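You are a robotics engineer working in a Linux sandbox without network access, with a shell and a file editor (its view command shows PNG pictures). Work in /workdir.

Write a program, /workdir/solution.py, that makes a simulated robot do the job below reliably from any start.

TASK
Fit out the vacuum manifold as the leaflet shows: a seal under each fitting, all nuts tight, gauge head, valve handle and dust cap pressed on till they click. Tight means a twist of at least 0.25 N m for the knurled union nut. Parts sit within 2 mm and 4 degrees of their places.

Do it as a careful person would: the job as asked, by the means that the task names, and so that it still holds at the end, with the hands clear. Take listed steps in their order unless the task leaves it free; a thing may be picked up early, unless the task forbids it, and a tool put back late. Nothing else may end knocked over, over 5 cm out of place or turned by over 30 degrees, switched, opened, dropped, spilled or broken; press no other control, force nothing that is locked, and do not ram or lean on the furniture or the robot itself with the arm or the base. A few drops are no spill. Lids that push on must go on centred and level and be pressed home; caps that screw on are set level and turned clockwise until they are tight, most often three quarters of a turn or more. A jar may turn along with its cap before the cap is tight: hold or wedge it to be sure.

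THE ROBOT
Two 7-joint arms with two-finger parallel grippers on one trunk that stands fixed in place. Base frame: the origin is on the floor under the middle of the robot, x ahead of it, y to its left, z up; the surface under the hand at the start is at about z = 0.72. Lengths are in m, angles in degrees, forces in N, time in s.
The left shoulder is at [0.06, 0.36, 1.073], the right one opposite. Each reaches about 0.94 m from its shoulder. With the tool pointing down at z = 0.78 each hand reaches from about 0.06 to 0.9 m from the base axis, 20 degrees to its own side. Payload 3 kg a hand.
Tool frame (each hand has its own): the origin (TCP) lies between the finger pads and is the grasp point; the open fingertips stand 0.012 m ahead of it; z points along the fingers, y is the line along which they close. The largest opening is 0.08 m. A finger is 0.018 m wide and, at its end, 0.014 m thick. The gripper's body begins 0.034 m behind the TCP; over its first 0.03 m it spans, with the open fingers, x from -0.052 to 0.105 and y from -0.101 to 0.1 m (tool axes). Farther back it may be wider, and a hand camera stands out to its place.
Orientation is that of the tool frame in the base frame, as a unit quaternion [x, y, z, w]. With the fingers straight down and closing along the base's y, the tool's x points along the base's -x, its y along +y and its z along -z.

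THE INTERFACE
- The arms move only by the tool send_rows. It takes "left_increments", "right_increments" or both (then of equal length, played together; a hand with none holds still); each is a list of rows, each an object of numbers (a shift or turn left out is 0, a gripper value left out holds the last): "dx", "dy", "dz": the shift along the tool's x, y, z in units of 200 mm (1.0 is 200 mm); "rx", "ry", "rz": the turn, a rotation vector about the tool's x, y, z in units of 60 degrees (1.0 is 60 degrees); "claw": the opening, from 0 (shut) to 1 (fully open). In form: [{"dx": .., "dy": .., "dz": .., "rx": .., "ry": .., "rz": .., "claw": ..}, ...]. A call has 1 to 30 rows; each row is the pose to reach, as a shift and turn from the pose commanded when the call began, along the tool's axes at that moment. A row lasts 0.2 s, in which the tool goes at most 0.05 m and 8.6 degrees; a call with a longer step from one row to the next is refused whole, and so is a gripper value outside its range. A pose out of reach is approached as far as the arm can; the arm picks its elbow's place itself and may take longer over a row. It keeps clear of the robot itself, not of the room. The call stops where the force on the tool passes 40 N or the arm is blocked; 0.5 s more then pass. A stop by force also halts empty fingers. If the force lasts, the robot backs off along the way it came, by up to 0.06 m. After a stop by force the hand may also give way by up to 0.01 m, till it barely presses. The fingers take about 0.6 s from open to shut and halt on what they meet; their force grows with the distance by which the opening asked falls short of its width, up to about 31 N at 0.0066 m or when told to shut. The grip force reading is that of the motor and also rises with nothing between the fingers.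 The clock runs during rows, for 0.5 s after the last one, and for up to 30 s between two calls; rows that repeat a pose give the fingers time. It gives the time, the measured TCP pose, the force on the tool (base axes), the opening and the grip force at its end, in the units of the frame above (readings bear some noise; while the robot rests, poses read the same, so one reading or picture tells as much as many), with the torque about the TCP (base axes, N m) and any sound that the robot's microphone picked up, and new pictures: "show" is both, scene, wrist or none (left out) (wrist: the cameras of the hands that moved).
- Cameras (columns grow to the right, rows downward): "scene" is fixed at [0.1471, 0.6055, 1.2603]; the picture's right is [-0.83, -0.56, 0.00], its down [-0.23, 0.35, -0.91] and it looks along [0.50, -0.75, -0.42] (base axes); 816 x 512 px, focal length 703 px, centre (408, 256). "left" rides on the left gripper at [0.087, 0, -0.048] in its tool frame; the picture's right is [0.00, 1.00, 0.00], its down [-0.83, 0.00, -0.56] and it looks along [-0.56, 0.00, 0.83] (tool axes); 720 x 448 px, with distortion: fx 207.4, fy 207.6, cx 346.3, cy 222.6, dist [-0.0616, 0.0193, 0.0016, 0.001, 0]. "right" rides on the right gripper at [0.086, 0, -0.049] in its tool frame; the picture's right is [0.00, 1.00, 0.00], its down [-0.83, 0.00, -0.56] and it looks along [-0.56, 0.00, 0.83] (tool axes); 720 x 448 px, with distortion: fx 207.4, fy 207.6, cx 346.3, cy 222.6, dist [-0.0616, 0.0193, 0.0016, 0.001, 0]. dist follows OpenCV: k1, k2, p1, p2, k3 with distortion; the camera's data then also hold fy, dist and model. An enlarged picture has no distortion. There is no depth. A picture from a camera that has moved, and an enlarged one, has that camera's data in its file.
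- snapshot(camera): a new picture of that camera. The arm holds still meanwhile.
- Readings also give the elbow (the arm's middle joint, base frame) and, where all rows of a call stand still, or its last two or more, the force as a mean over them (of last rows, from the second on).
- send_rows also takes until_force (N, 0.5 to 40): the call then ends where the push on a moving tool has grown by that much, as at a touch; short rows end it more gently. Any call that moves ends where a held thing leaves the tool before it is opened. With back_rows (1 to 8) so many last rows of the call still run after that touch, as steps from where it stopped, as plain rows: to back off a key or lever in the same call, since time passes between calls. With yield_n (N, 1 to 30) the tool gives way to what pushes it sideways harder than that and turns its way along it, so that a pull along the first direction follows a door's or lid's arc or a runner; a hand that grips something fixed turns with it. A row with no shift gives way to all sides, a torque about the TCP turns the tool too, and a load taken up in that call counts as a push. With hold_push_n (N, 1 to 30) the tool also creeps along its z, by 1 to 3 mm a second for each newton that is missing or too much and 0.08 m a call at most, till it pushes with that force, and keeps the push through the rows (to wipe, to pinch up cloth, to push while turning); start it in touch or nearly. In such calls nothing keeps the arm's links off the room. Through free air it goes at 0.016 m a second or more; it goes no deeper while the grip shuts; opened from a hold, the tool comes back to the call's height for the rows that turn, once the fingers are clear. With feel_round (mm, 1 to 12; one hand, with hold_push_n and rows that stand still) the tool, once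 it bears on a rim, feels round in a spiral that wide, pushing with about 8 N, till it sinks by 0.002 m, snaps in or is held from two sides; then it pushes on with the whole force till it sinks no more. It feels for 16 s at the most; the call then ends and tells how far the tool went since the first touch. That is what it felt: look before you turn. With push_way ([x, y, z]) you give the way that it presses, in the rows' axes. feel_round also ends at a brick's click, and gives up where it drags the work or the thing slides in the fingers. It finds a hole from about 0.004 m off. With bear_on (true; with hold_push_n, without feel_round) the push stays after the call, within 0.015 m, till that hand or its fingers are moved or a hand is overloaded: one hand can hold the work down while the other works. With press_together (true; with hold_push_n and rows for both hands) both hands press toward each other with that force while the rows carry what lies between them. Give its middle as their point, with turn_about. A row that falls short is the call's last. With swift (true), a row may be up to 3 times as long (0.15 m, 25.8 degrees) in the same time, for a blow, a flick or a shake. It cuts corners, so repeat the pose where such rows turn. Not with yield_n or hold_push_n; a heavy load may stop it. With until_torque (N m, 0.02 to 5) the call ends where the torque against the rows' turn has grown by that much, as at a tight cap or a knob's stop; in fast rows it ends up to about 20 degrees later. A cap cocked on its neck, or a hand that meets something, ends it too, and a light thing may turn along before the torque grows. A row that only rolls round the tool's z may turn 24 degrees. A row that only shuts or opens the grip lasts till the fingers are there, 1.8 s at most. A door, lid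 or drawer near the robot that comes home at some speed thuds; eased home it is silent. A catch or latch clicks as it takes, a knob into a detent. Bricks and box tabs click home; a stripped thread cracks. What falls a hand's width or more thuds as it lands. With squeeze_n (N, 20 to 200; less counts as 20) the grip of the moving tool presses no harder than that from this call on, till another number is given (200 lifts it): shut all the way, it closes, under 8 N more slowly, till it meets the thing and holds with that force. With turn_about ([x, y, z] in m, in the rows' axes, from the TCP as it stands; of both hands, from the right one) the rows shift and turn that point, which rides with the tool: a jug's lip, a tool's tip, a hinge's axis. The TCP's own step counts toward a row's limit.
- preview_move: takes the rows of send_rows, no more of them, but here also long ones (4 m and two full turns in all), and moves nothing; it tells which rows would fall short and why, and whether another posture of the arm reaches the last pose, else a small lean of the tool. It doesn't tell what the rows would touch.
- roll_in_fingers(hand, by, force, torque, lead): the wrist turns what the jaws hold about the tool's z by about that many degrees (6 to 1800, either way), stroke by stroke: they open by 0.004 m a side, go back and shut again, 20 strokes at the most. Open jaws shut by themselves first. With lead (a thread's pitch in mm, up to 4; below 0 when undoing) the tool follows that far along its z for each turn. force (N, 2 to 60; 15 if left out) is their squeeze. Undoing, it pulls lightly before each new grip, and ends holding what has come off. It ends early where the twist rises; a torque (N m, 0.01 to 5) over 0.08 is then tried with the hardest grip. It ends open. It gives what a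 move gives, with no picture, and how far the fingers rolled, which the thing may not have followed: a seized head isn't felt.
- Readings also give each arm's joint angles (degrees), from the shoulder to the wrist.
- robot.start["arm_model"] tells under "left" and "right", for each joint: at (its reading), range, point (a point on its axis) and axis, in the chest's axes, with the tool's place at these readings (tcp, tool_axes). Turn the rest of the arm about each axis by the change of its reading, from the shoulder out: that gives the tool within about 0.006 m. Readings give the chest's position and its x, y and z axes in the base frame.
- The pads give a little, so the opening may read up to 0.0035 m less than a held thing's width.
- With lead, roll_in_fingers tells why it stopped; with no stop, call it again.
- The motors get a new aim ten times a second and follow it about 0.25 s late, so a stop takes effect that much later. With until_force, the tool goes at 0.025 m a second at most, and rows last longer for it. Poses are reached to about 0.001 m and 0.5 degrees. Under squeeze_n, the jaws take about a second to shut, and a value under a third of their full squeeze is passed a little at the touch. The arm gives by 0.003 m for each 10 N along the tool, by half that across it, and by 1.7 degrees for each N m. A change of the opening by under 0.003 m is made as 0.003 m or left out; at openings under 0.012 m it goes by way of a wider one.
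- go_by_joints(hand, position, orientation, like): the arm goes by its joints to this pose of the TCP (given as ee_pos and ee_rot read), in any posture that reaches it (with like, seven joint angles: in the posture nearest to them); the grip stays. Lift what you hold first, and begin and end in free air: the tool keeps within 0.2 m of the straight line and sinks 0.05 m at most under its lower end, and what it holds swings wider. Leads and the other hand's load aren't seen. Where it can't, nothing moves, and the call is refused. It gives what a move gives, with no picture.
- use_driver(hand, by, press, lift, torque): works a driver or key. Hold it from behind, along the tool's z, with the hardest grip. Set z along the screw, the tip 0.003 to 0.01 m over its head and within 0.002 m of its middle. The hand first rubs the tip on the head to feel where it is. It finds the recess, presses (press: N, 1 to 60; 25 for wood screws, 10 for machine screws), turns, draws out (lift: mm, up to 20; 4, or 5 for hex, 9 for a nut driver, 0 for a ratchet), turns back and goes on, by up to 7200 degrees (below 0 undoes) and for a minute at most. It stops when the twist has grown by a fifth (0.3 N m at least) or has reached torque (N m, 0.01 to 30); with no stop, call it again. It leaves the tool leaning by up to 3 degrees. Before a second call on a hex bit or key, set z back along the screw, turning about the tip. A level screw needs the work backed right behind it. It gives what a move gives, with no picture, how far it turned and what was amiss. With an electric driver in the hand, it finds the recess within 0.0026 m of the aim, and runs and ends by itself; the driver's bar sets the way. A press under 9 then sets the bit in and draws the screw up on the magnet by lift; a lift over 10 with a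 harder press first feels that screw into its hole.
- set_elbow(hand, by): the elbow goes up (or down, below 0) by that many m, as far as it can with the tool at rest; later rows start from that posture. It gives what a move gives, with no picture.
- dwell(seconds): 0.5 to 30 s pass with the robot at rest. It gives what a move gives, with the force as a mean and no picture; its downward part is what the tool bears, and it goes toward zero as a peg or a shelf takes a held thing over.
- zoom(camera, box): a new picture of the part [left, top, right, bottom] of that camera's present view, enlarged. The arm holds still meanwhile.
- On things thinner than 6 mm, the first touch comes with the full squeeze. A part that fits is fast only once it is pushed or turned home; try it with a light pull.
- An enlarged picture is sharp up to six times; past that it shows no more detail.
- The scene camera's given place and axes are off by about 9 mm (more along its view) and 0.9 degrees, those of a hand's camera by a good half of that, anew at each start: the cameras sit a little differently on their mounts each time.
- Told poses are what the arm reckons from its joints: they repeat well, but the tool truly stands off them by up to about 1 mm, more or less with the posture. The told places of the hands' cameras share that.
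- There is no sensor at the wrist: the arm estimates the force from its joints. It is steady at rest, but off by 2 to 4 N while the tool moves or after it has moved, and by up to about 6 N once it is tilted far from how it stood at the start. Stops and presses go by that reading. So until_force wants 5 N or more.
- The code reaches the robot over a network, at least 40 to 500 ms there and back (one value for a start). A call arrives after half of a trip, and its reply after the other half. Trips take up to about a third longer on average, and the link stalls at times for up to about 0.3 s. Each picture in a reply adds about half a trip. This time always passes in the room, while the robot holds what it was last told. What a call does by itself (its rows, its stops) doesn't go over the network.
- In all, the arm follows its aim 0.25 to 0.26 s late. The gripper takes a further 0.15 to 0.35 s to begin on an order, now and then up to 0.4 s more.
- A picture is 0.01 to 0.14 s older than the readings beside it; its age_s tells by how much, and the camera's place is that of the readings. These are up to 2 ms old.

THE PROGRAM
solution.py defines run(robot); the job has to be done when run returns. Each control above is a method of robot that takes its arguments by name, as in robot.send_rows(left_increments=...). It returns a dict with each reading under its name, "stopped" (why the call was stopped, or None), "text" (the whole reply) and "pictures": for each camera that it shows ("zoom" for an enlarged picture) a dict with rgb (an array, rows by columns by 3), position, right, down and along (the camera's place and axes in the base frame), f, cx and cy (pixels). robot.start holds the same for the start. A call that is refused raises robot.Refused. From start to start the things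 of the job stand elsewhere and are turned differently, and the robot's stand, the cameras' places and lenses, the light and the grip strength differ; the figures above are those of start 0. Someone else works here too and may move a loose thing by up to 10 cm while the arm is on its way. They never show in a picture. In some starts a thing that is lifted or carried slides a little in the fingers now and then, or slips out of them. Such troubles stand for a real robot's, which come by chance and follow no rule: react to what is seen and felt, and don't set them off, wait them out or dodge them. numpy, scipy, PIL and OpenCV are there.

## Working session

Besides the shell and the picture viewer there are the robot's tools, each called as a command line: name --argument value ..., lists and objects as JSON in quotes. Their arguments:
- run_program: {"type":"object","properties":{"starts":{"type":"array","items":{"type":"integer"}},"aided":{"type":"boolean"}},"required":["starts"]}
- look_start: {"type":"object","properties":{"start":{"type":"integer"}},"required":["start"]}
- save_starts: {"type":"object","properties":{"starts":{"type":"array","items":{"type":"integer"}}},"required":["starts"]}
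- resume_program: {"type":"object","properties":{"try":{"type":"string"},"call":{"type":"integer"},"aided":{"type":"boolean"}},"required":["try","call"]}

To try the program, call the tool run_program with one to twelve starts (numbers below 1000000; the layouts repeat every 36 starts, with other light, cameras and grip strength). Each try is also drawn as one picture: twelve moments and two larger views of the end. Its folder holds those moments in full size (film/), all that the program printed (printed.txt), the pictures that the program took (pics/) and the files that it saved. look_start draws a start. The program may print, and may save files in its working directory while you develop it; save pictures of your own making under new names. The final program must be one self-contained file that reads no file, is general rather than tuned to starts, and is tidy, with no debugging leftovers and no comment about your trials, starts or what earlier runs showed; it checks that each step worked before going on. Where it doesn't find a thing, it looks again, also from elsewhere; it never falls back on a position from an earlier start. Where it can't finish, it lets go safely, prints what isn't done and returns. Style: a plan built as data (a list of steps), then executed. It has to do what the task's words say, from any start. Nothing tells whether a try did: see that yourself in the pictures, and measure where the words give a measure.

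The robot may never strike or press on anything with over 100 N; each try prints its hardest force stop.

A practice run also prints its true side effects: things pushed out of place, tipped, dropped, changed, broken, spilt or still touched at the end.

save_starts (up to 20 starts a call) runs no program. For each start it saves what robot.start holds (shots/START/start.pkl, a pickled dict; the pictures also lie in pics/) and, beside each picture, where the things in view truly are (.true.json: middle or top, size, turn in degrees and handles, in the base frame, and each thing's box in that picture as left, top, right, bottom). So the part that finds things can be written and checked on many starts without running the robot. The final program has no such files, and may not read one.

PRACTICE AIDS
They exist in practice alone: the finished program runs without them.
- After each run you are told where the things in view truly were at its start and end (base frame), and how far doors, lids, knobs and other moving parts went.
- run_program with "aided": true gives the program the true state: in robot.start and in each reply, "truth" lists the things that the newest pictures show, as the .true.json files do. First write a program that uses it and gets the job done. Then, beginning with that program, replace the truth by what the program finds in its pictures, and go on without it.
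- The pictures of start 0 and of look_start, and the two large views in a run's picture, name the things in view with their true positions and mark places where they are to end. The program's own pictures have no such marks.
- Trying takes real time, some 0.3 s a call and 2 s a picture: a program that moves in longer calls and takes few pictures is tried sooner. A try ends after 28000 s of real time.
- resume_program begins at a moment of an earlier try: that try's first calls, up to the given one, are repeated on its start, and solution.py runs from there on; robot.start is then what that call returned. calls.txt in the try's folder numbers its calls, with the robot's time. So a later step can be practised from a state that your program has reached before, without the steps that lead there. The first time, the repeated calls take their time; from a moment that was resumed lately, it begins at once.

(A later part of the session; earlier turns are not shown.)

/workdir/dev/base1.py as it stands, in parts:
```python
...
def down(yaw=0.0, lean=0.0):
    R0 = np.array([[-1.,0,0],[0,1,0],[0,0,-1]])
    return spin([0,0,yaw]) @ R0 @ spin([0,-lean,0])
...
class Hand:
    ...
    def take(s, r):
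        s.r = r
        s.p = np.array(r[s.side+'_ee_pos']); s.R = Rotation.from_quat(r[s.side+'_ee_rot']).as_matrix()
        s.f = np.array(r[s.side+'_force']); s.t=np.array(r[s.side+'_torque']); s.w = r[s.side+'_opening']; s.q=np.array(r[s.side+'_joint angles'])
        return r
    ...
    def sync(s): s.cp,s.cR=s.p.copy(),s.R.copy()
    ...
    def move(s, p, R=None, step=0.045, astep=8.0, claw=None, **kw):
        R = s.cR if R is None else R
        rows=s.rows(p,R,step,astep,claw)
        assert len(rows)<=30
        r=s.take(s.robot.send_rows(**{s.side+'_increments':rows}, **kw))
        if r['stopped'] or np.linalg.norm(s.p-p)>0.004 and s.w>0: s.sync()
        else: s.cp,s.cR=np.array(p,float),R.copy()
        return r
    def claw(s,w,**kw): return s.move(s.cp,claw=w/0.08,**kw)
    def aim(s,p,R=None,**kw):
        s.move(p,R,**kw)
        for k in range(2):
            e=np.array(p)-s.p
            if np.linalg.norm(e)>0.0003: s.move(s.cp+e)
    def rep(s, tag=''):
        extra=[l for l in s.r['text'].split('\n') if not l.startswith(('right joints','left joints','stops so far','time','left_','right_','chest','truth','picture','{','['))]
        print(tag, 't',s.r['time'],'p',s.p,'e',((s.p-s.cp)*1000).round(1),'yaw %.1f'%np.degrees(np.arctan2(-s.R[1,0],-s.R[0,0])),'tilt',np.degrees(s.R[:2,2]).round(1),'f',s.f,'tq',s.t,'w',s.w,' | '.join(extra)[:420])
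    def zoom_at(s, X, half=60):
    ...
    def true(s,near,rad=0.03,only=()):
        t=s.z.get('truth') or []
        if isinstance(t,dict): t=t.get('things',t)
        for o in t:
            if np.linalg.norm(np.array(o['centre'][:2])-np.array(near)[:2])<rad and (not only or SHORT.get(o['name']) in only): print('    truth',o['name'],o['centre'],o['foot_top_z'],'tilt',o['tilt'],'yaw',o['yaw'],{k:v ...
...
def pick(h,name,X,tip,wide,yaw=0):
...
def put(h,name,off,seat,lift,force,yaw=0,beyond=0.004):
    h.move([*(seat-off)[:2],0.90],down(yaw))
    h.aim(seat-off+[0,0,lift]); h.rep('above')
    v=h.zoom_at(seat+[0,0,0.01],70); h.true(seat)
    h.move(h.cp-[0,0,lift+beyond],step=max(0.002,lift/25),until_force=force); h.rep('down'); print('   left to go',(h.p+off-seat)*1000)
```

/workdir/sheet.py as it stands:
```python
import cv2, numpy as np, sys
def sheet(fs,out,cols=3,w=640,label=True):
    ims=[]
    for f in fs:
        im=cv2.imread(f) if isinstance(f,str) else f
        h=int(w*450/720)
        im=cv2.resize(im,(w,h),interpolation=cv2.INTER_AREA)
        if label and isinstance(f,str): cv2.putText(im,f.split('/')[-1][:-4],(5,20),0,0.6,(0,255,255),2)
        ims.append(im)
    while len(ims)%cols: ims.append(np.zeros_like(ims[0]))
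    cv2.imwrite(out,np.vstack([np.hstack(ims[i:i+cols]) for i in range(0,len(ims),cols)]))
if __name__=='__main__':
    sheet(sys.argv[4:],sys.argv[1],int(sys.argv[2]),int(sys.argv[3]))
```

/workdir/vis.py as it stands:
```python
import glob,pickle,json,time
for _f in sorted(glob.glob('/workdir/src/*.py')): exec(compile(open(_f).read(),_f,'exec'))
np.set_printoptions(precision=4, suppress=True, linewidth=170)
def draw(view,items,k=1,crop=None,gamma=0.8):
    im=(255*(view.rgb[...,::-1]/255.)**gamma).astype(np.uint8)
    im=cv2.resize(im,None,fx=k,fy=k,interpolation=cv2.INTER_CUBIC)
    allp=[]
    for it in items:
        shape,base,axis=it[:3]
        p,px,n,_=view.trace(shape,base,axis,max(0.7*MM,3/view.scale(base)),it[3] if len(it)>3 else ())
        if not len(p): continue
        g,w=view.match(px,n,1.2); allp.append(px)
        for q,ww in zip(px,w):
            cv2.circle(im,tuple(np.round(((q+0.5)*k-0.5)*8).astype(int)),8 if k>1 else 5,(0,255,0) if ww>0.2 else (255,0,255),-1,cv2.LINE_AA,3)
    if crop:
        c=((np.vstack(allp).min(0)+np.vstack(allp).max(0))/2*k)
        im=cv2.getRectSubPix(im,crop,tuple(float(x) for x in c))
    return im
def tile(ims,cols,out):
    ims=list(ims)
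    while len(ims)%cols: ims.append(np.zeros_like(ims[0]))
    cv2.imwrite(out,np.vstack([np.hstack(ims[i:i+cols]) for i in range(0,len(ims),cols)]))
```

```bash
cd /workdir && paste runs/010_start0/calls.txt runs/011_start0/calls.txt | sed -n '18,70p' | awk '{print $1,$2,$4,"|",$5,$6,$8}' | tr '\n' ';'
```

```text
18 25.6 send_rows | 18 25.6 send_rows;19 25.8 zoom | 19 25.8 zoom;20 26.9 send_rows | 20 26.9 send_rows;21 29.0 send_rows | 21 29.0 send_rows;22 30.3 send_rows | 22 30.3 send_rows;23 30.5 zoom | 23 30.5 zoom;24 32.6 send_rows | 24 32.6 send_rows;25 36.1 send_rows | 25 36.1 send_rows;26 37.4 send_rows | 26 37.4 send_rows;27 38.9 send_rows | 27 38.9 send_rows;28 39.1 zoom | 28 39.1 zoom;29 40.8 send_rows | 29 40.8 send_rows;30 41.0 zoom | 30 41.0 zoom;31 42.8 send_rows | 31 42.8 send_rows;32 45.6 send_rows | 32 45.6 send_rows;33 46.9 send_rows | 33 46.9 send_rows;34 48.4 send_rows | 34 48.4 send_rows;35 50.5 send_rows | 35 49.8 send_rows;36 51.8 send_rows | 36 50.9 send_rows;37 52.7 send_rows | 37 51.8 send_rows;38 53.7 send_rows | 38 52.8 send_rows;39 53.9 zoom | 39 53.0 zoom;40 56.6 send_rows | 40 55.5 send_rows;41 58.0 send_rows | 41 57.0 send_rows;42 59.2 send_rows | 42 58.1 send_rows;43 59.5 zoom | 43 58.4 zoom;44 60.6 send_rows | 44 59.5 send_rows;45 62.7 send_rows | 45 61.6 send_rows;46 63.8 send_rows | 46 62.9 send_rows;47 64.0 zoom | 47 63.1 zoom;48 65.6 send_rows | 48 64.7 send_rows;49 67.5 send_rows | 49 66.6 send_rows;50 69.3 send_rows | 50 68.3 send_rows;51 71.0 send_rows | 51 69.8 send_rows;52 73.2 send_rows | 52 72.0 send_rows;53 74.2 send_rows | 53 73.0 send_rows;54 75.2 send_rows | 54 74.0 send_rows;55 76.1 send_rows | 55 74.9 send_rows;56 76.3 zoom | 56 75.1 zoom;57 82.3 send_rows | 57 81.4 send_rows;58 82.5 zoom | 58 81.6 zoom;59 84.1 send_rows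 | 59 83.2 send_rows;60 84.3 zoom | 60 83.4 zoom;61 85.8 send_rows | 61 84.9 send_rows;62 86.0 zoom | 62 85.1 zoom;63 87.5 send_rows | 63 86.6 send_rows;64 87.8 zoom | 64 86.8 zoom;65 88.3 send_rows |   ;66 89.7 send_rows |   ;67 90.8 send_rows |   ;68 93.1 roll_in_fingers |   ;
```

View /workdir/runs/011_start0/film.png

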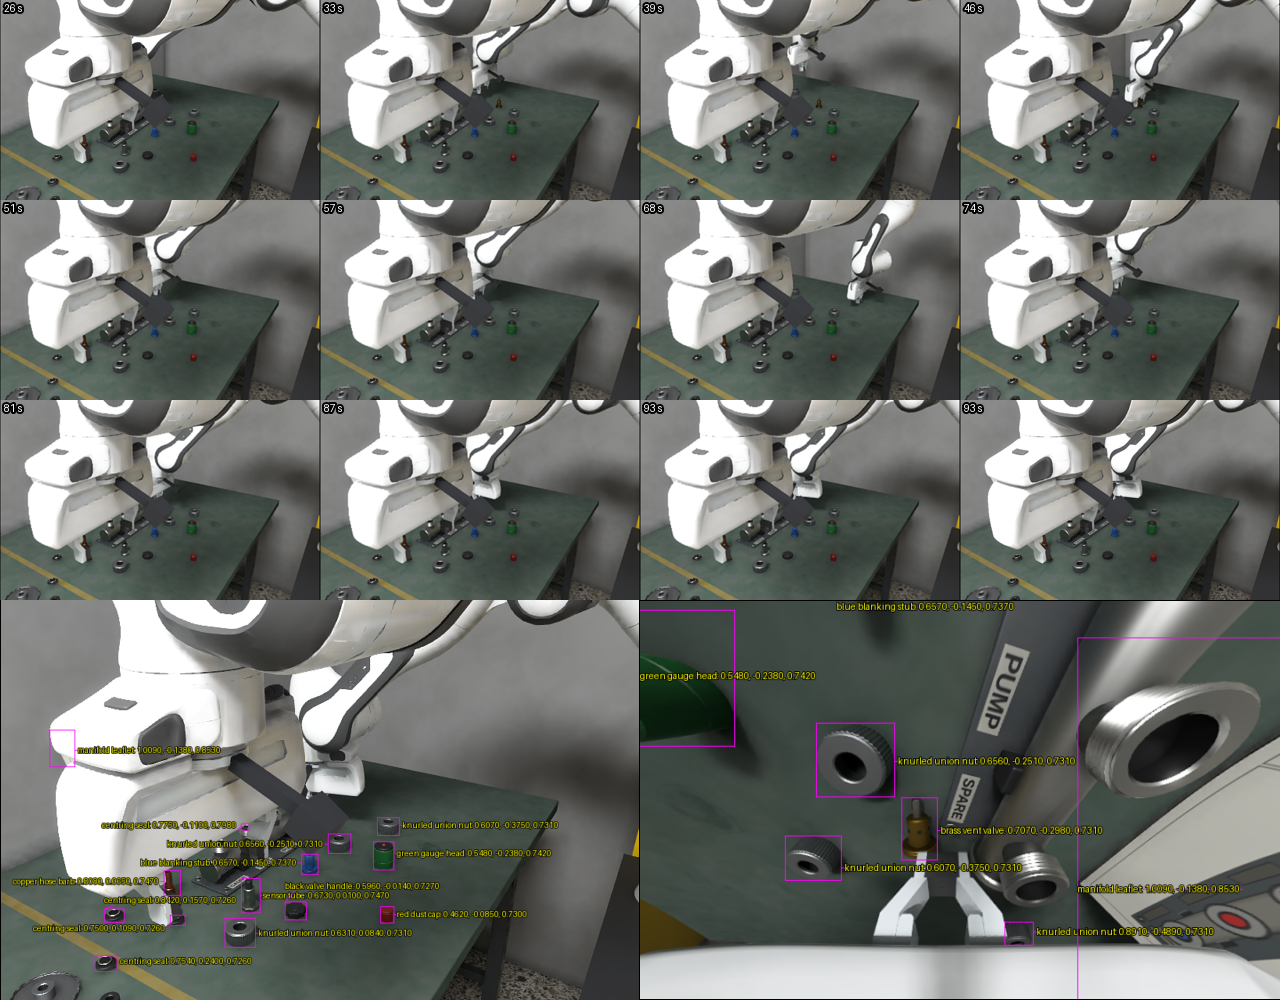

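```bash
cd /workdir && cat > dev/e7.py <<'E'
def run(robot):
    R=Hand(robot,'right')
    P=np.array([0.7745,-0.1107,0.796])
    R.move([0.786,-0.401,0.9])
    off=pick(R,'valve',[0.786,-0.401],0.016,0.04)
    put(R,'valve',off,P+[0,0,0.004],0.010,6)
    R.claw(0.04); R.move([*R.cp[:2],0.9])
    R.move([0.607,-0.375,0.9])
    off=pick(R,'nut',[0.607,-0.375],0.012,0.06)
    put(R,'nut',off,P+[0,0,-0.008],0.062,6)
    for k in range(7):
        R.take(robot.roll_in_fingers(hand='right',by=120,force=30,torque=0.4,lead=2)); R.sync(); R.rep('roll')
        R.zoom_at(P+[0,0,0.01],70); R.true(P,only=['nut'])
E
sed -i "s/h.zoom_at(seat+\[0,0,0.01\],70); h.true(seat)/h.zoom_at(seat+[0,0,0.01],70)/" dev/base1.py; cat src/*.py dev/base1.py dev/e7.py > solution.py
```

```text
(no output)
```

resume_program --try "009_start0" --call 20 --aided true

```text
start 0: the program ran to its end; ended at 200 s after 49 calls; force stops 0; side effects: none; picture: runs/012_start0/film.png
truly, at the start (base frame, m): centring seal middle [0.75, 0.109, 0.726], turned -126.0 degrees; sensor tube middle [0.672, 0.01, 0.747], turned -148.0 degrees; centring seal middle [0.754, 0.24, 0.726], turned -31.0 degrees; brass vent valve middle [0.786, -0.401, 0.744], turned -115.0 degrees; centring seal middle [0.842, 0.157, 0.726], turned -38.0 degrees; copper hose barb middle [0.808, 0.065, 0.747], turned -21.0 degrees; centring seal middle [0.667, -0.057, 0.726], turned 20.0 degrees; blue blanking stub middle [0.657, -0.145, 0.737], turned -22.0 degrees; knurled union nut middle [0.631, 0.084, 0.731], turned 172.0 degrees; knurled union nut middle [0.607, -0.375, 0.731], turned 98.0 degrees; knurled union nut middle [0.891, -0.489, 0.731], turned -152.0 degrees; knurled union nut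 middle [0.656, -0.251, 0.731], turned 33.0 degrees; green gauge head middle [0.548, -0.238, 0.742], turned 153.0 degrees; black valve handle middle [0.596, -0.014, 0.727], turned -157.0 degrees; red dust cap middle [0.462, -0.085, 0.73], turned 134.0 degrees; black grooved roller middle [0.655, 0.302, 0.74], turned -90.0 degrees
truly, at the end (base frame, m): centring seal middle [0.75, 0.109, 0.726], turned -126.0 degrees; sensor tube middle [0.673, 0.01, 0.747], turned -148.0 degrees; centring seal middle [0.754, 0.24, 0.726], turned -31.0 degrees; brass vent valve middle [0.775, -0.111, 0.824], turned -111.0 degrees; centring seal middle [0.842, 0.157, 0.726], turned -38.0 degrees; copper hose barb middle [0.808, 0.065, 0.747], turned -21.0 degrees; centring seal middle [0.775, -0.111, 0.798], turned 18.0 degrees; blue blanking stub middle [0.657, -0.145, 0.737], turned -22.0 degrees; knurled union nut middle [0.631, 0.084, 0.731], turned 172.0 degrees; knurled union nut middle [0.775, -0.111, 0.8], turned -17.0 degrees; knurled union nut middle [0.891, -0.489, 0.731], turned -152.0 degrees; knurled union nut middle [0.656, -0.251, 0.731], turned 33.0 degrees; green gauge head middle [0.548, -0.238, 0.742], turned 153.0 degrees; black valve handle middle [0.596, -0.014, 0.727], turned -157.0 degrees; red dust cap middle [0.462, -0.085, 0.73], turned 134.0 degrees; manifold leaflet middle [1.009, -0.138, 0.853], turned -92.0 degrees
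ed pose now lies on the row's line, as far along as the tool got
   left to go [0.1812 0.5653 0.1999]
found nut [ 0.607 -0.375  0.72 ] 0.43
grip nut t 68.2 p [ 0.605  -0.3748  0.7434] e [-2.   0.2 -0.6] yaw -0.1 tilt [-0.1  0.1] f [-0.6 -0.5  0.8] tq [ 0.11 -0.15  0.26] w 0.0449 
above t 74.7 p [ 0.7731 -0.1107  0.8732] e [ 0.2 -0.4 -0.6] yaw -0.2 tilt [-0.1  0.2] f [ 0.4 -0.5  0.4] tq [-0.06 -0.04 -0.11] w 0.0449 
down t 80.8 p [ 0.7725 -0.1103  0.8167] e [0. 0. 0.] yaw -0.1 tilt [-0.1  0.1] f [ 0.5 -1.  -0.4] tq [ 0.2  -0.15 -0.04] w 0.0446 stopped in row 25 (right hand): the force on the tool changed by as much as was asked; the commanded pose now lies on the row's line, as far along as the tool got
   left to go [0.0376 0.2427 5.3026]
roll t 97.2 p [ 0.7751 -0.1105  0.8158] e [0. 0. 0.] yaw -0.5 tilt [-0.3  0.1] f [ 0.4 -0.5  0.7] tq [-0.02 -0.03  0.06] w 0.0677 fingers rolled: 120.0 | strokes: 3
    truth knurled union nut [0.775, -0.111, 0.804] [0.792, 0.815] tilt 0 yaw -21.0 {}
roll t 114.3 p [ 0.7748 -0.1106  0.8153] e [0. 0. 0.] yaw -0.1 tilt [-0.1  0.6] f [-0.5 -0.8  0.9] tq [ 0.26 -0.14  0.09] w 0.0677 fingers rolled: 120.0 | strokes: 3
    truth knurled union nut [0.775, -0.111, 0.803] [0.792, 0.815] tilt 0 yaw -141.0 {}
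roll t 131.4 p [ 0.7752 -0.1105  0.8149] e [0. 0. 0.] yaw -0.5 tilt [-0.1  0.8] f [0.  0.3 1. ] tq [ 0.04 -0.04  0.03] w 0.0677 fingers rolled: 120.0 | strokes: 3
    truth knurled union nut [0.775, -0.111, 0.802] [0.791, 0.814] tilt 0 yaw 100.0 {}
roll t 148.7 p [ 0.7749 -0.1105  0.8143] e [0. 0. 0.] yaw -0.3 tilt [-0.1  1. ] f [-0.6  0.8  1.9] tq [ 0.03 -0.08 -0.1 ] w 0.0673 fingers rolled: 120.0 | strokes: 3
    truth knurled union nut [0.775, -0.111, 0.802] [0.79, 0.813] tilt 0 yaw -18.0 {}
roll t 166.0 p [ 0.7752 -0.1105  0.8143] e [0. 0. 0.] yaw -0.5 tilt [0.  1.3] f [-0.8  0.3  1.4] tq [ 0.07 -0.11  0.04] w 0.067 fingers rolled: 120.0 | strokes: 3
    truth knurled union nut [0.775, -0.111, 0.801] [0.79, 0.813] tilt 0 yaw -137.0 {}
roll t 183.0 p [ 0.7753 -0.1107  0.8143] e [0. 0. 0.] yaw -0.3 tilt [-0.3  1.9] f [-0.3 -0.2  2.1] tq [ 0.05 -0.16  0.12] w 0.067 fingers rolled: 120.0 | strokes: 3
    truth knurled union nut [0.775, -0.111, 0.8] [0.789, 0.812] tilt 0 yaw 103.0 {}
roll t 200.0 p [ 0.7756 -0.1105  0.8144] e [0. 0. 0.] yaw -0.7 tilt [-0.2  2.4] f [-0.9 -0.2  1. ] tq [ 0.02 -0.3  -0.21] w 0.067 fingers rolled: 120.0 | strokes: 3
    truth knurled union nut [0.775, -0.111, 0.8] [0.788, 0.811] tilt 0 yaw -17.0 {}
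```

```bash
cd /workdir && tail -2 runs/012_start0/calls.txt; cat > dev/e8.py <<'E'
def run(robot):
    R=Hand(robot,'right')
    P=np.array([0.7745,-0.1107,0.796])
    R.zoom_at(P+[0,0,0.01],70); R.true(P,only=['nut'])
    R.move([0.774,-0.1105,0.820],down(0),claw=0.7)
    R.aim([0.7743,-0.1105,0.8205],down(60)); R.rep('at')
    R.claw(0); R.rep('shut')
    for k in range(16):
        R.take(robot.send_rows(right_increments=[dict(rz=5/60),dict(rz=10/60)])); R.rep('turn')
        if k%3==2 or abs(R.t[2])>0.5: R.zoom_at(P+[0,0,0.01],70); R.true(P,only=['nut'])
        if abs(R.t[2])>1.0: break
    R.sync(); R.claw(0.056); R.rep('open')
    R.zoom_at(P+[0,0,0.01],70); R.true(P)
E
cat src/*.py dev/base1.py dev/e8.py > solution.py
```

```text
68 200.0 s roll_in_fingers
69 200.2 s zoom
```

resume_program --try "012_start0" --call 69 --aided true

```text
start 0: the program ran to its end; ended at 231 s after 30 calls; force stops 0; side effects: none; picture: runs/013_start0/film.png
truly, at the start (base frame, m): centring seal middle [0.75, 0.109, 0.726], turned -126.0 degrees; sensor tube middle [0.672, 0.01, 0.747], turned -148.0 degrees; centring seal middle [0.754, 0.24, 0.726], turned -31.0 degrees; brass vent valve middle [0.786, -0.401, 0.744], turned -115.0 degrees; centring seal middle [0.842, 0.157, 0.726], turned -38.0 degrees; copper hose barb middle [0.808, 0.065, 0.747], turned -21.0 degrees; centring seal middle [0.667, -0.057, 0.726], turned 20.0 degrees; blue blanking stub middle [0.657, -0.145, 0.737], turned -22.0 degrees; knurled union nut middle [0.631, 0.084, 0.731], turned 172.0 degrees; knurled union nut middle [0.607, -0.375, 0.731], turned 98.0 degrees; knurled union nut middle [0.891, -0.489, 0.731], turned -152.0 degrees; knurled union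 nut middle [0.656, -0.251, 0.731], turned 33.0 degrees; green gauge head middle [0.548, -0.238, 0.742], turned 153.0 degrees; black valve handle middle [0.596, -0.014, 0.727], turned -157.0 degrees; red dust cap middle [0.462, -0.085, 0.73], turned 134.0 degrees; black grooved roller middle [0.655, 0.302, 0.74], turned -90.0 degrees
truly, at the end (base frame, m): centring seal middle [0.75, 0.109, 0.726], turned -126.0 degrees; sensor tube middle [0.673, 0.01, 0.747], turned -148.0 degrees; centring seal middle [0.754, 0.24, 0.726], turned -31.0 degrees; brass vent valve middle [0.775, -0.111, 0.824], turned -111.0 degrees; centring seal middle [0.842, 0.157, 0.726], turned -38.0 degrees; copper hose barb middle [0.808, 0.065, 0.747], turned -21.0 degrees; centring seal middle [0.775, -0.111, 0.798], turned 18.0 degrees; blue blanking stub middle [0.657, -0.145, 0.737], turned -22.0 degrees; knurled union nut middle [0.631, 0.084, 0.731], turned 172.0 degrees; knurled union nut middle [0.775, -0.111, 0.799], turned -100.0 degrees; knurled union nut middle [0.891, -0.489, 0.731], turned -152.0 degrees; knurled union nut middle [0.656, -0.251, 0.731], turned 33.0 degrees; green gauge head middle [0.548, -0.238, 0.742], turned 153.0 degrees; black valve handle middle [0.596, -0.014, 0.727], turned -157.0 degrees; red dust cap middle [0.462, -0.085, 0.73], turned 134.0 degrees; manifold leaflet middle [1.009, -0.138, 0.853], turned -92.0 degrees
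.] f [1.1 0.7 1.1] tq [-0.04  0.04  0.09] w 0.0436 
turn t 214.5 p [ 0.774  -0.1107  0.8201] e [-0.6  0.3 -0.4] yaw 10.3 tilt [0. 0.] f [-2.   1.1  2.2] tq [-0.07 -0.2   0.08] w 0.0436 
turn t 215.6 p [ 0.774  -0.1105  0.8201] e [-0.6  0.5 -0.4] yaw 0.1 tilt [0. 0.] f [-2.8  2.5  0.1] tq [-0.04 -0.27  0.04] w 0.0436 
    truth knurled union nut [0.775, -0.111, 0.799] [0.788, 0.811] tilt 0 yaw -77.0 {}
turn t 217.1 p [ 0.7741 -0.1103  0.82  ] e [-0.5  0.7 -0.5] yaw -9.6 tilt [-0.1  0. ] f [-2.4  2.7  1.5] tq [ 0.13 -0.3   0.02] w 0.0436 
turn t 218.3 p [ 0.7744 -0.1101  0.82  ] e [-0.2  0.9 -0.5] yaw -19.3 tilt [-0.1  0.1] f [-1.6  3.3  1.2] tq [ 0.16 -0.37  0.19] w 0.0436 
turn t 219.4 p [ 0.7746 -0.11    0.82  ] e [ 0.   1.  -0.5] yaw -28.8 tilt [0.1 0.3] f [0.  3.  0.8] tq [ 0.19 -0.34  0.42] w 0.0439 
    truth knurled union nut [0.775, -0.111, 0.799] [0.788, 0.811] tilt 0 yaw -99.0 {}
turn t 220.9 p [ 0.7748 -0.1098  0.8202] e [ 0.2  1.2 -0.3] yaw -39.2 tilt [ 0.3 -0.1] f [3.7 5.3 1.9] tq [-0.13  0.04  0.52] w 0.0446 
    truth knurled union nut [0.775, -0.111, 0.799] [0.788, 0.811] tilt 0 yaw -99.0 {}
turn t 222.5 p [ 0.7753 -0.1105  0.8204] e [ 0.7  0.5 -0.1] yaw -50.1 tilt [ 0.1 -0. ] f [1.4 3.4 3.2] tq [-0.06 -0.11  0.12] w 0.0439 
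turn t 223.6 p [ 0.7751 -0.11    0.8206] e [0.5 1.  0.1] yaw -58.6 tilt [ 0.2 -0.1] f [3.5 3.3 2.3] tq [ 0.02 -0.13  0.72] w 0.0439 
    truth knurled union nut [0.775, -0.111, 0.799] [0.788, 0.811] tilt 0 yaw -100.0 {}
turn t 225.3 p [ 0.7754 -0.1107  0.8208] e [0.8 0.3 0.3] yaw -69.3 tilt [ 0.1 -0.1] f [1.3 2.2 2. ] tq [-0.06 -0.02  0.23] w 0.0446 
turn t 226.5 p [ 0.7755 -0.1111  0.8208] e [ 0.9 -0.1  0.3] yaw -79.7 tilt [ 0.1 -0.1] f [2.1 1.3 1.6] tq [ 0.18 -0.52 -0.1 ] w 0.0439 
turn t 227.6 p [ 0.7753 -0.1113  0.8208] e [ 0.7 -0.3  0.3] yaw -88.5 tilt [ 0.1 -0.4] f [3.  0.4 0.8] tq [ 0.   -0.33  0.66] w 0.0439 
    truth knurled union nut [0.775, -0.111, 0.799] [0.788, 0.811] tilt 0 yaw -100.0 {}
turn t 229.1 p [ 0.7752 -0.1114  0.8207] e [ 0.6 -0.4  0.2] yaw -99.1 tilt [0.2 0.1] f [ 0.4 -0.5  2.8] tq [ 0.04 -0.28  0.32] w 0.0446 
open t 230.4 p [ 0.7744 -0.1108  0.8196] e [-0.8  0.6 -1.1] yaw -99.7 tilt [-0.3 -0.2] f [-1.9  0.1  2. ] tq [ 0.03 -0.26 -0.07] w 0.0558 
    truth brass vent valve [0.775, -0.111, 0.824] [0.8, 0.848] tilt 0 yaw -111.0 {}
    truth centring seal [0.775, -0.111, 0.798] [0.792, 0.804] tilt 0 yaw 18.0 {}
    truth knurled union nut [0.775, -0.111, 0.799] [0.788, 0.811] tilt 0 yaw -100.0 {}
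```

```bash
cd /workdir && head -9 runs/013_start0/printed.txt | cut -c1-200; tail -1 runs/013_start0/calls.txt; cat > dev/e9.py <<'E'
def run(robot):
    R=Hand(robot,'right')
    P=np.array([0.7745,-0.1107,0.796])
    R.move([0.774,-0.1105,0.92],claw=0.7); R.move([0.596,-0.014,0.92],down(0))
    off=pick(R,'handle',[0.596,-0.014],0.003,0.05,yaw=90)
    seat=P+[0,0,0.052]
    R.move([*(seat-off)[:2],0.90],down(0)); R.aim(seat-off+[0,0,0.006]); R.rep('above')
    R.zoom_at(seat,70); R.true(P,only=['handle'])
    for k in range(14):
        R.move(R.cp-[0,0,0.002]); R.rep('push')
        if k%2: R.zoom_at(seat,70); R.true(P,only=['handle'])
        if R.f[2]>30: break
    R.claw(0.05); R.rep('open'); R.move(R.cp+[0,0,0.05]); R.zoom_at(seat,70); R.true(P,only=['handle'])
E
sed -i "s/if r\['stopped'\] or np.linalg.norm(s.p-p)>0.004 and s.w>0: s.sync()/if r['stopped']: s.sync()/" dev/base1.py; cat src/*.py dev/base1.py dev/e9.py > solution.py
```

```text
    truth knurled union nut [0.775, -0.111, 0.8] [0.788, 0.811] tilt 0 yaw -17.0 {}
at t 206.6 p [ 0.7742 -0.1112  0.8202] e [-0.4 -0.2 -0.3] yaw 60.3 tilt [ 0.  -0.3] f [ 0.1 -0.9  2. ] tq [ 0.11 -0.07 -0.1 ] w 0.0561 
shut t 208.4 p [ 0.7745 -0.1114  0.8203] e [-0.1 -0.4 -0.2] yaw 60.2 tilt [ 0.2 -0. ] f [ 1.9 -2.1  1.4] tq [ 0.1  -0.18 -0.17] w 0.0436 
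turn t 209.5 p [ 0.7744 -0.1113  0.8203] e [-0.2 -0.3 -0.2] yaw 50.3 tilt [ 0.  -0.1] f [ 1.  -0.1  2.4] tq [ 0.17 -0.17  0.06] w 0.0436 
turn t 210.7 p [ 0.7742 -0.1111  0.8202] e [-0.4 -0.1 -0.3] yaw 40.1 tilt [ 0.  -0.1] f [ 0.5 -1.7  0.8] tq [ 0.27 -0.12 -0.02] w 0.0436 
turn t 211.8 p [ 0.7741 -0.1109  0.8201] e [-0.5  0.1 -0.4] yaw 30.3 tilt [ 0.  -0.1] f [-1.8  0.1  2.3] tq [ 0.04 -0.11  0.01] w 0.0436 
    truth knurled union nut [0.775, -0.111, 0.8] [0.788, 0.811] tilt 0 yaw -47.0 {}
turn t 213.3 p [ 0.774  -0.1108  0.8201] e [-0.6  0.2 -0.4] yaw 20.0 tilt [0. 0.] f [1.1 0.7 1.1] tq [-0.04  0.04  0.09] w 0.0436 
turn t 214.5 p [ 0.774  -0.1107  0.8201] e [-0.6  0.3 -0.4] yaw 10.3 tilt [0. 0.] f [-2.   1.1  2.2] tq [-0.07 -0.2   0.08] w 0.0436 
99 230.7 s zoom
```

resume_program --try "013_start0" --call 99 --aided true

```text
start 0: the program ran to its end; ended at 272 s after 37 calls; force stops 0; side effects: none; picture: runs/014_start0/film.png
truly, at the start (base frame, m): centring seal middle [0.75, 0.109, 0.726], turned -126.0 degrees; sensor tube middle [0.672, 0.01, 0.747], turned -148.0 degrees; centring seal middle [0.754, 0.24, 0.726], turned -31.0 degrees; brass vent valve middle [0.786, -0.401, 0.744], turned -115.0 degrees; centring seal middle [0.842, 0.157, 0.726], turned -38.0 degrees; copper hose barb middle [0.808, 0.065, 0.747], turned -21.0 degrees; centring seal middle [0.667, -0.057, 0.726], turned 20.0 degrees; blue blanking stub middle [0.657, -0.145, 0.737], turned -22.0 degrees; knurled union nut middle [0.631, 0.084, 0.731], turned 172.0 degrees; knurled union nut middle [0.607, -0.375, 0.731], turned 98.0 degrees; knurled union nut middle [0.891, -0.489, 0.731], turned -152.0 degrees; knurled union nut middle [0.656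, -0.251, 0.731], turned 33.0 degrees; green gauge head middle [0.548, -0.238, 0.742], turned 153.0 degrees; black valve handle middle [0.596, -0.014, 0.727], turned -157.0 degrees; red dust cap middle [0.462, -0.085, 0.73], turned 134.0 degrees; black grooved roller middle [0.655, 0.302, 0.74], turned -90.0 degrees
truly, at the end (base frame, m): centring seal middle [0.75, 0.109, 0.726], turned -126.0 degrees; sensor tube middle [0.673, 0.01, 0.747], turned -148.0 degrees; centring seal middle [0.754, 0.24, 0.726], turned -31.0 degrees; brass vent valve middle [0.775, -0.111, 0.824], turned -111.0 degrees; centring seal middle [0.842, 0.157, 0.726], turned -38.0 degrees; copper hose barb middle [0.808, 0.065, 0.747], turned -21.0 degrees; blue blanking stub middle [0.657, -0.145, 0.737], turned -22.0 degrees; knurled union nut middle [0.631, 0.084, 0.731], turned 172.0 degrees; knurled union nut middle [0.775, -0.111, 0.799], turned -100.0 degrees; knurled union nut middle [0.891, -0.489, 0.731], turned -152.0 degrees; knurled union nut middle [0.656, -0.251, 0.731], turned 33.0 degrees; green gauge head middle [0.548, -0.238, 0.742], turned 153.0 degrees; black valve handle middle [0.775, -0.111, 0.846], turned 113.0 degrees; red dust cap middle [0.462, -0.085, 0.73], turned 134.0 degrees; manifold leaflet middle [1.009, -0.138, 0.853], turned -92.0 degrees; black grooved roller middle [0.655, 0.358, 0.74], turned -90.0 degrees
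 0.3] f [-0.7 -1.3  1.4] tq [ 0.23 -0.21 -0.05] w 0.034 
    truth black valve handle [0.774, -0.111, 0.857] [0.85, 0.865] tilt 0 yaw 113.0 {}
push t 256.1 p [ 0.7755 -0.1105  0.8629] e [ 0.2 -0.5  0.5] yaw 0.1 tilt [0.3 0.3] f [-0.4 -0.3  0.8] tq [ 0.18 -0.19 -0.01] w 0.034 
push t 257.0 p [ 0.7756 -0.1107  0.8617] e [ 0.3 -0.7  1.3] yaw -0.0 tilt [0.3 0.3] f [ 0.9 -0.5  2.6] tq [ 0.13 -0.2   0.05] w 0.034 
    truth black valve handle [0.774, -0.111, 0.854] [0.846, 0.861] tilt 0 yaw 113.0 {}
push t 258.3 p [ 0.7759 -0.1106  0.8603] e [ 0.6 -0.6  1.9] yaw -0.0 tilt [0.5 0.2] f [ 3.4 -2.2  3.1] tq [-0.06 -0.39  0.02] w 0.034 
push t 259.2 p [ 0.7757 -0.1108  0.8576] e [ 0.4 -0.8  1.2] yaw -0.0 tilt [0.5 0.3] f [ 5.5 -0.2  1.8] tq [ 0.26 -0.22  0.2 ] w 0.034 
    truth black valve handle [0.775, -0.111, 0.85] [0.842, 0.857] tilt 0 yaw 113.0 {}
push t 260.6 p [ 0.7759 -0.1107  0.8565] e [ 0.6 -0.7  2.1] yaw -0.0 tilt [0.5 0.3] f [ 4.3 -0.5  2.2] tq [ 0.26 -0.21  0.15] w 0.034 
push t 261.5 p [ 0.776  -0.1109  0.8545] e [ 0.7 -0.9  2.1] yaw -0.0 tilt [0.5 0.3] f [ 5.  -1.3  4.3] tq [ 0.27 -0.14  0.17] w 0.034 
    truth black valve handle [0.775, -0.111, 0.847] [0.839, 0.854] tilt 0 yaw 113.0 {}
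push t 262.9 p [ 0.7759 -0.1108  0.8534] e [ 0.6 -0.8  3. ] yaw -0.0 tilt [0.5 0.3] f [ 5.3 -1.7  5.6] tq [ 0.29 -0.08  0.11] w 0.034 
push t 263.8 p [ 0.7759 -0.1107  0.8534] e [ 0.6 -0.7  5. ] yaw -0.0 tilt [0.5 0.3] f [ 3.9 -2.2  8.5] tq [ 0.28 -0.06  0.11] w 0.034 
    truth black valve handle [0.775, -0.111, 0.846] [0.838, 0.853] tilt 0 yaw 113.0 {}
push t 265.1 p [ 0.7759 -0.1107  0.8533] e [ 0.6 -0.7  6.9] yaw -0.0 tilt [0.5 0.3] f [ 2.1 -2.7 11.9] tq [ 0.27 -0.04  0.11] w 0.034 
push t 266.0 p [ 0.7759 -0.1107  0.8533] e [ 0.6 -0.7  8.9] yaw -0.0 tilt [0.5 0.3] f [ 0.7 -3.4 14.9] tq [ 0.26 -0.02  0.12] w 0.034 
    truth black valve handle [0.775, -0.111, 0.845] [0.838, 0.853] tilt 0 yaw 113.0 {}
push t 267.4 p [ 0.7761 -0.1106  0.8532] e [ 0.8 -0.6 10.8] yaw -0.0 tilt [0.6 0.3] f [-0.9 -3.9 18.3] tq [0.26 0.   0.11] w 0.034 
push t 268.3 p [ 0.7762 -0.1106  0.8531] e [ 0.9 -0.6 12.7] yaw -0.0 tilt [0.6 0.3] f [-2.4 -4.7 21.5] tq [0.26 0.02 0.11] w 0.034 
    truth black valve handle [0.775, -0.111, 0.845] [0.838, 0.853] tilt 0 yaw 113.0 {}
open t 270.6 p [ 0.7759 -0.1106  0.8533] e [ 0.6 -0.6 12.9] yaw -0.0 tilt [0.6 0.3] f [-0.2 -0.9  1.1] tq [ 0.2  -0.21  0.02] w 0.0498 
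    truth black valve handle [0.775, -0.111, 0.846] [0.838, 0.853] tilt 0 yaw 113.0 {}
```

```bash
cd /workdir && head -6 runs/014_start0/printed.txt | cut -c1-200; tail -6 runs/014_start0/calls.txt; cat > dev/e10.py <<'E'
def run(robot):
    R=Hand(robot,'right')
    P=np.array([0.7745,-0.1107,0.796]); seat=P+[0,0,0.052]
    print(robot.start['text'][:1500]); print(robot.start.keys())
    for k in range(7):
        R.take(robot.send_rows(right_increments=[dict(dz=0.01)])); R.rep('push')
        R.zoom_at(seat,70); R.true(P,only=['handle'])
        if R.f[2]>36: break
    R.sync(); R.claw(0.05); R.rep('open'); R.move(R.cp+[0,0,0.05]); R.zoom_at(seat,70); R.true(P,only=['handle'])
E
cat src/*.py dev/base1.py dev/e10.py > solution.py; python3 sheet.py v/a.png 3 520 $(ls runs/014_start0/pics/*zoom.png | sed -n '1p;2p;3p;5p;9p;10p')
```

```text
found handle [ 0.5953 -0.0124  0.72  ] 0.22
grip handle t 244.8 p [ 0.5951 -0.0119  0.7354] e [-0.2  0.5  0.4] yaw 89.8 tilt [0.2 0.4] f [0.3 0.3 2.3] tq [ 0.13 -0.09  0.11] w 0.034 
above t 252.5 p [ 0.7747 -0.1099  0.8692] e [-0.6  0.1  0.8] yaw 0.1 tilt [0.2 0.3] f [ 0.1 -0.9  0.7] tq [ 0.15 -0.23 -0.13] w 0.034 
    truth black valve handle [0.773, -0.11, 0.861] [0.854, 0.869] tilt 0 yaw 113.0 {}
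push t 253.8 p [ 0.7753 -0.1108  0.8672] e [ 0.  -0.8  0.8] yaw -0.0 tilt [0.3 0.3] f [-0.5 -1.7  2.2] tq [ 0.25 -0.23 -0.08] w 0.034 
push t 254.8 p [ 0.7754 -0.1106  0.865 ] e [ 0.1 -0.6  0.6] yaw 0.1 tilt [0.2 0.3] f [-0.7 -1.3  1.4] tq [ 0.23 -0.21 -0.05] w 0.034 
131 267.4 s send_rows
132 268.3 s send_rows
133 268.5 s zoom
134 270.6 s send_rows
135 271.8 s send_rows
136 272.0 s zoom
```

View /workdir/v/a.png

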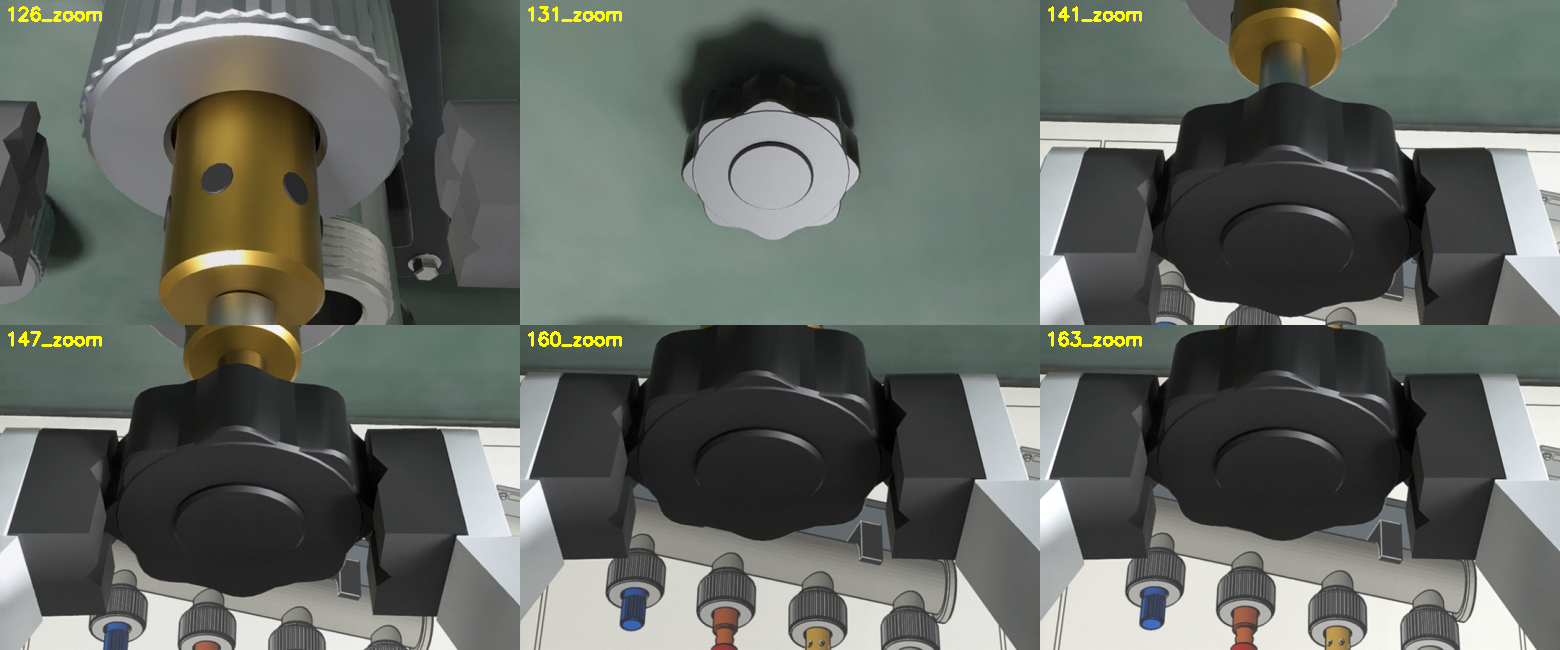

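resume_program --try "014_start0" --call 132 --aided true

```text
start 0: the program ran to its end; ended at 280 s after 15 calls; force stops 0; side effects: none; picture: runs/015_start0/film.png
truly, at the start (base frame, m): centring seal middle [0.75, 0.109, 0.726], turned -126.0 degrees; sensor tube middle [0.672, 0.01, 0.747], turned -148.0 degrees; centring seal middle [0.754, 0.24, 0.726], turned -31.0 degrees; brass vent valve middle [0.786, -0.401, 0.744], turned -115.0 degrees; centring seal middle [0.842, 0.157, 0.726], turned -38.0 degrees; copper hose barb middle [0.808, 0.065, 0.747], turned -21.0 degrees; centring seal middle [0.667, -0.057, 0.726], turned 20.0 degrees; blue blanking stub middle [0.657, -0.145, 0.737], turned -22.0 degrees; knurled union nut middle [0.631, 0.084, 0.731], turned 172.0 degrees; knurled union nut middle [0.607, -0.375, 0.731], turned 98.0 degrees; knurled union nut middle [0.891, -0.489, 0.731], turned -152.0 degrees; knurled union nut middle [0.656, -0.251, 0.731], turned 33.0 degrees; green gauge head middle [0.548, -0.238, 0.742], turned 153.0 degrees; black valve handle middle [0.596, -0.014, 0.727], turned -157.0 degrees; red dust cap middle [0.462, -0.085, 0.73], turned 134.0 degrees; black grooved roller middle [0.655, 0.302, 0.74], turned -90.0 degrees
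truly, at the end (base frame, m): centring seal middle [0.75, 0.109, 0.726], turned -126.0 degrees; sensor tube middle [0.673, 0.01, 0.747], turned -148.0 degrees; centring seal middle [0.754, 0.24, 0.726], turned -31.0 degrees; brass vent valve middle [0.775, -0.111, 0.824], turned -111.0 degrees; centring seal middle [0.842, 0.157, 0.726], turned -38.0 degrees; copper hose barb middle [0.808, 0.065, 0.747], turned -21.0 degrees; blue blanking stub middle [0.657, -0.145, 0.737], turned -22.0 degrees; knurled union nut middle [0.631, 0.084, 0.731], turned 172.0 degrees; knurled union nut middle [0.775, -0.111, 0.799], turned -100.0 degrees; knurled union nut middle [0.891, -0.489, 0.731], turned -152.0 degrees; knurled union nut middle [0.656, -0.251, 0.731], turned 33.0 degrees; green gauge head middle [0.548, -0.238, 0.742], turned 153.0 degrees; black valve handle middle [0.775, -0.111, 0.844], turned 113.0 degrees; red dust cap middle [0.462, -0.085, 0.73], turned 134.0 degrees; manifold leaflet middle [1.009, -0.138, 0.853], turned -92.0 degrees; black grooved roller middle [0.655, 0.358, 0.74], turned -90.0 degrees
os: [0.7762, -0.1108, 0.8533]
right_ee_rot: [0.0, 1.0, 0.003, 0.005]
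right_force: [-3.1, -3.0, 21.0]
right_torque: [0.06, -0.18, 0.06]
right_opening: 0.034
right_grasp_force: 30.8
right_joint angles: [18.6, 52.7, 0.9, 70.2, -0.7, 56.4, 19.4]
right_elbow: [0.3452, -0.2629, 1.199]
right joints allow a turn about the tool's z of: [110.0, -250.0]
chest position: [-0.0005, -0.0, 1.0728]
chest axes: [[1.0, 0.0, 0.0006], [0.0, 1.0, 0.0], [-0.0006, 0.0, 1.0]]
stops so far: 1, the hardest at 40 N
dict_keys(['stopped', 'text', 'time', 'left_ee_pos', 'left_ee_rot', 'left_force', 'left_torque', 'left_opening', 'left_grasp_force', 'left_joint angles', 'left_elbow', 'right_ee_pos', 'right_ee_rot', 'right_force', 'right_torque', 'right_opening', 'right_grasp_force', 'right_joint angles', 'right_elbow', "right joints allow a turn about the tool's z of", 'chest position', 'chest axes', 'stops so far', 'truth', 'pictures', 'arm_model'])
push t 269.3 p [ 0.7764 -0.1108  0.8531] e [ 0.2  0.  -0.2] yaw -0.0 tilt [0.7 0.3] f [-5.2 -3.9 24.1] tq [ 0.08 -0.2   0.07] w 0.034 
    truth black valve handle [0.775, -0.111, 0.845] [0.838, 0.853] tilt 0 yaw 113.0 {}
push t 270.7 p [ 0.7765 -0.1109  0.8514] e [ 0.3 -0.1 -1.9] yaw -0.0 tilt [0.7 0.3] f [-6.6 -4.7 24.2] tq [-0.04 -0.2   0.06] w 0.034 heard: snap
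    truth black valve handle [0.775, -0.111, 0.844] [0.837, 0.852] tilt 0 yaw 113.0 {}
push t 272.0 p [ 0.7765 -0.1108  0.8514] e [ 0.3  0.  -1.9] yaw 0.1 tilt [0.8 0.2] f [-7.6 -4.5 27.6] tq [-0.02 -0.14  0.06] w 0.034 
    truth black valve handle [0.775, -0.111, 0.844] [0.837, 0.852] tilt 0 yaw 112.0 {}
push t 273.4 p [ 0.7765 -0.1108  0.8514] e [ 0.3  0.  -1.9] yaw 0.1 tilt [0.8 0.2] f [-9.3 -5.1 31. ] tq [-0.02 -0.12  0.06] w 0.034 
    truth black valve handle [0.775, -0.111, 0.844] [0.837, 0.852] tilt 0 yaw 112.0 {}
push t 274.8 p [ 0.7765 -0.1108  0.8513] e [ 0.3  0.  -2. ] yaw 0.1 tilt [0.9 0.2] f [-11.2  -5.7  34.3] tq [-0.04 -0.11  0.07] w 0.034 
    truth black valve handle [0.775, -0.111, 0.844] [0.837, 0.852] tilt 0 yaw 112.0 {}
push t 276.1 p [ 0.7765 -0.1108  0.8513] e [ 0.3  0.  -2. ] yaw 0.1 tilt [0.9 0.2] f [-13.1  -6.4  37.6] tq [-0.05 -0.1   0.08] w 0.034 
    truth black valve handle [0.775, -0.111, 0.844] [0.837, 0.852] tilt 0 yaw 112.0 {}
open t 278.5 p [ 0.7764 -0.1108  0.8511] e [-0.1  0.  -0.2] yaw 0.1 tilt [0.9 0.2] f [-1.2  0.1  1.4] tq [ 0.07 -0.32 -0.04] w 0.0498 
    truth black valve handle [0.775, -0.111, 0.844] [0.837, 0.852] tilt 0 yaw 113.0 {}
```

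```bash
cd /workdir && python3 - <<'E'
from vis import *
fs=sorted(glob.glob('runs/00[68]_start*/survey.pkl'),key=lambda f:int(f.split('start')[1].split('/')[0]))
ims=[]
for f in fs[:20]:
    D=pickle.load(open(f,'rb')); im=cv2.resize(D[7][1]['rgb'][...,::-1],(400,250),interpolation=cv2.INTER_AREA)
    cv2.putText(im,f.split('start')[1].split('/')[0],(5,20),0,0.7,(0,255,255),2); ims.append(im)
tile(ims,4,'v/a.png')
E
```

```text
(no output)
```

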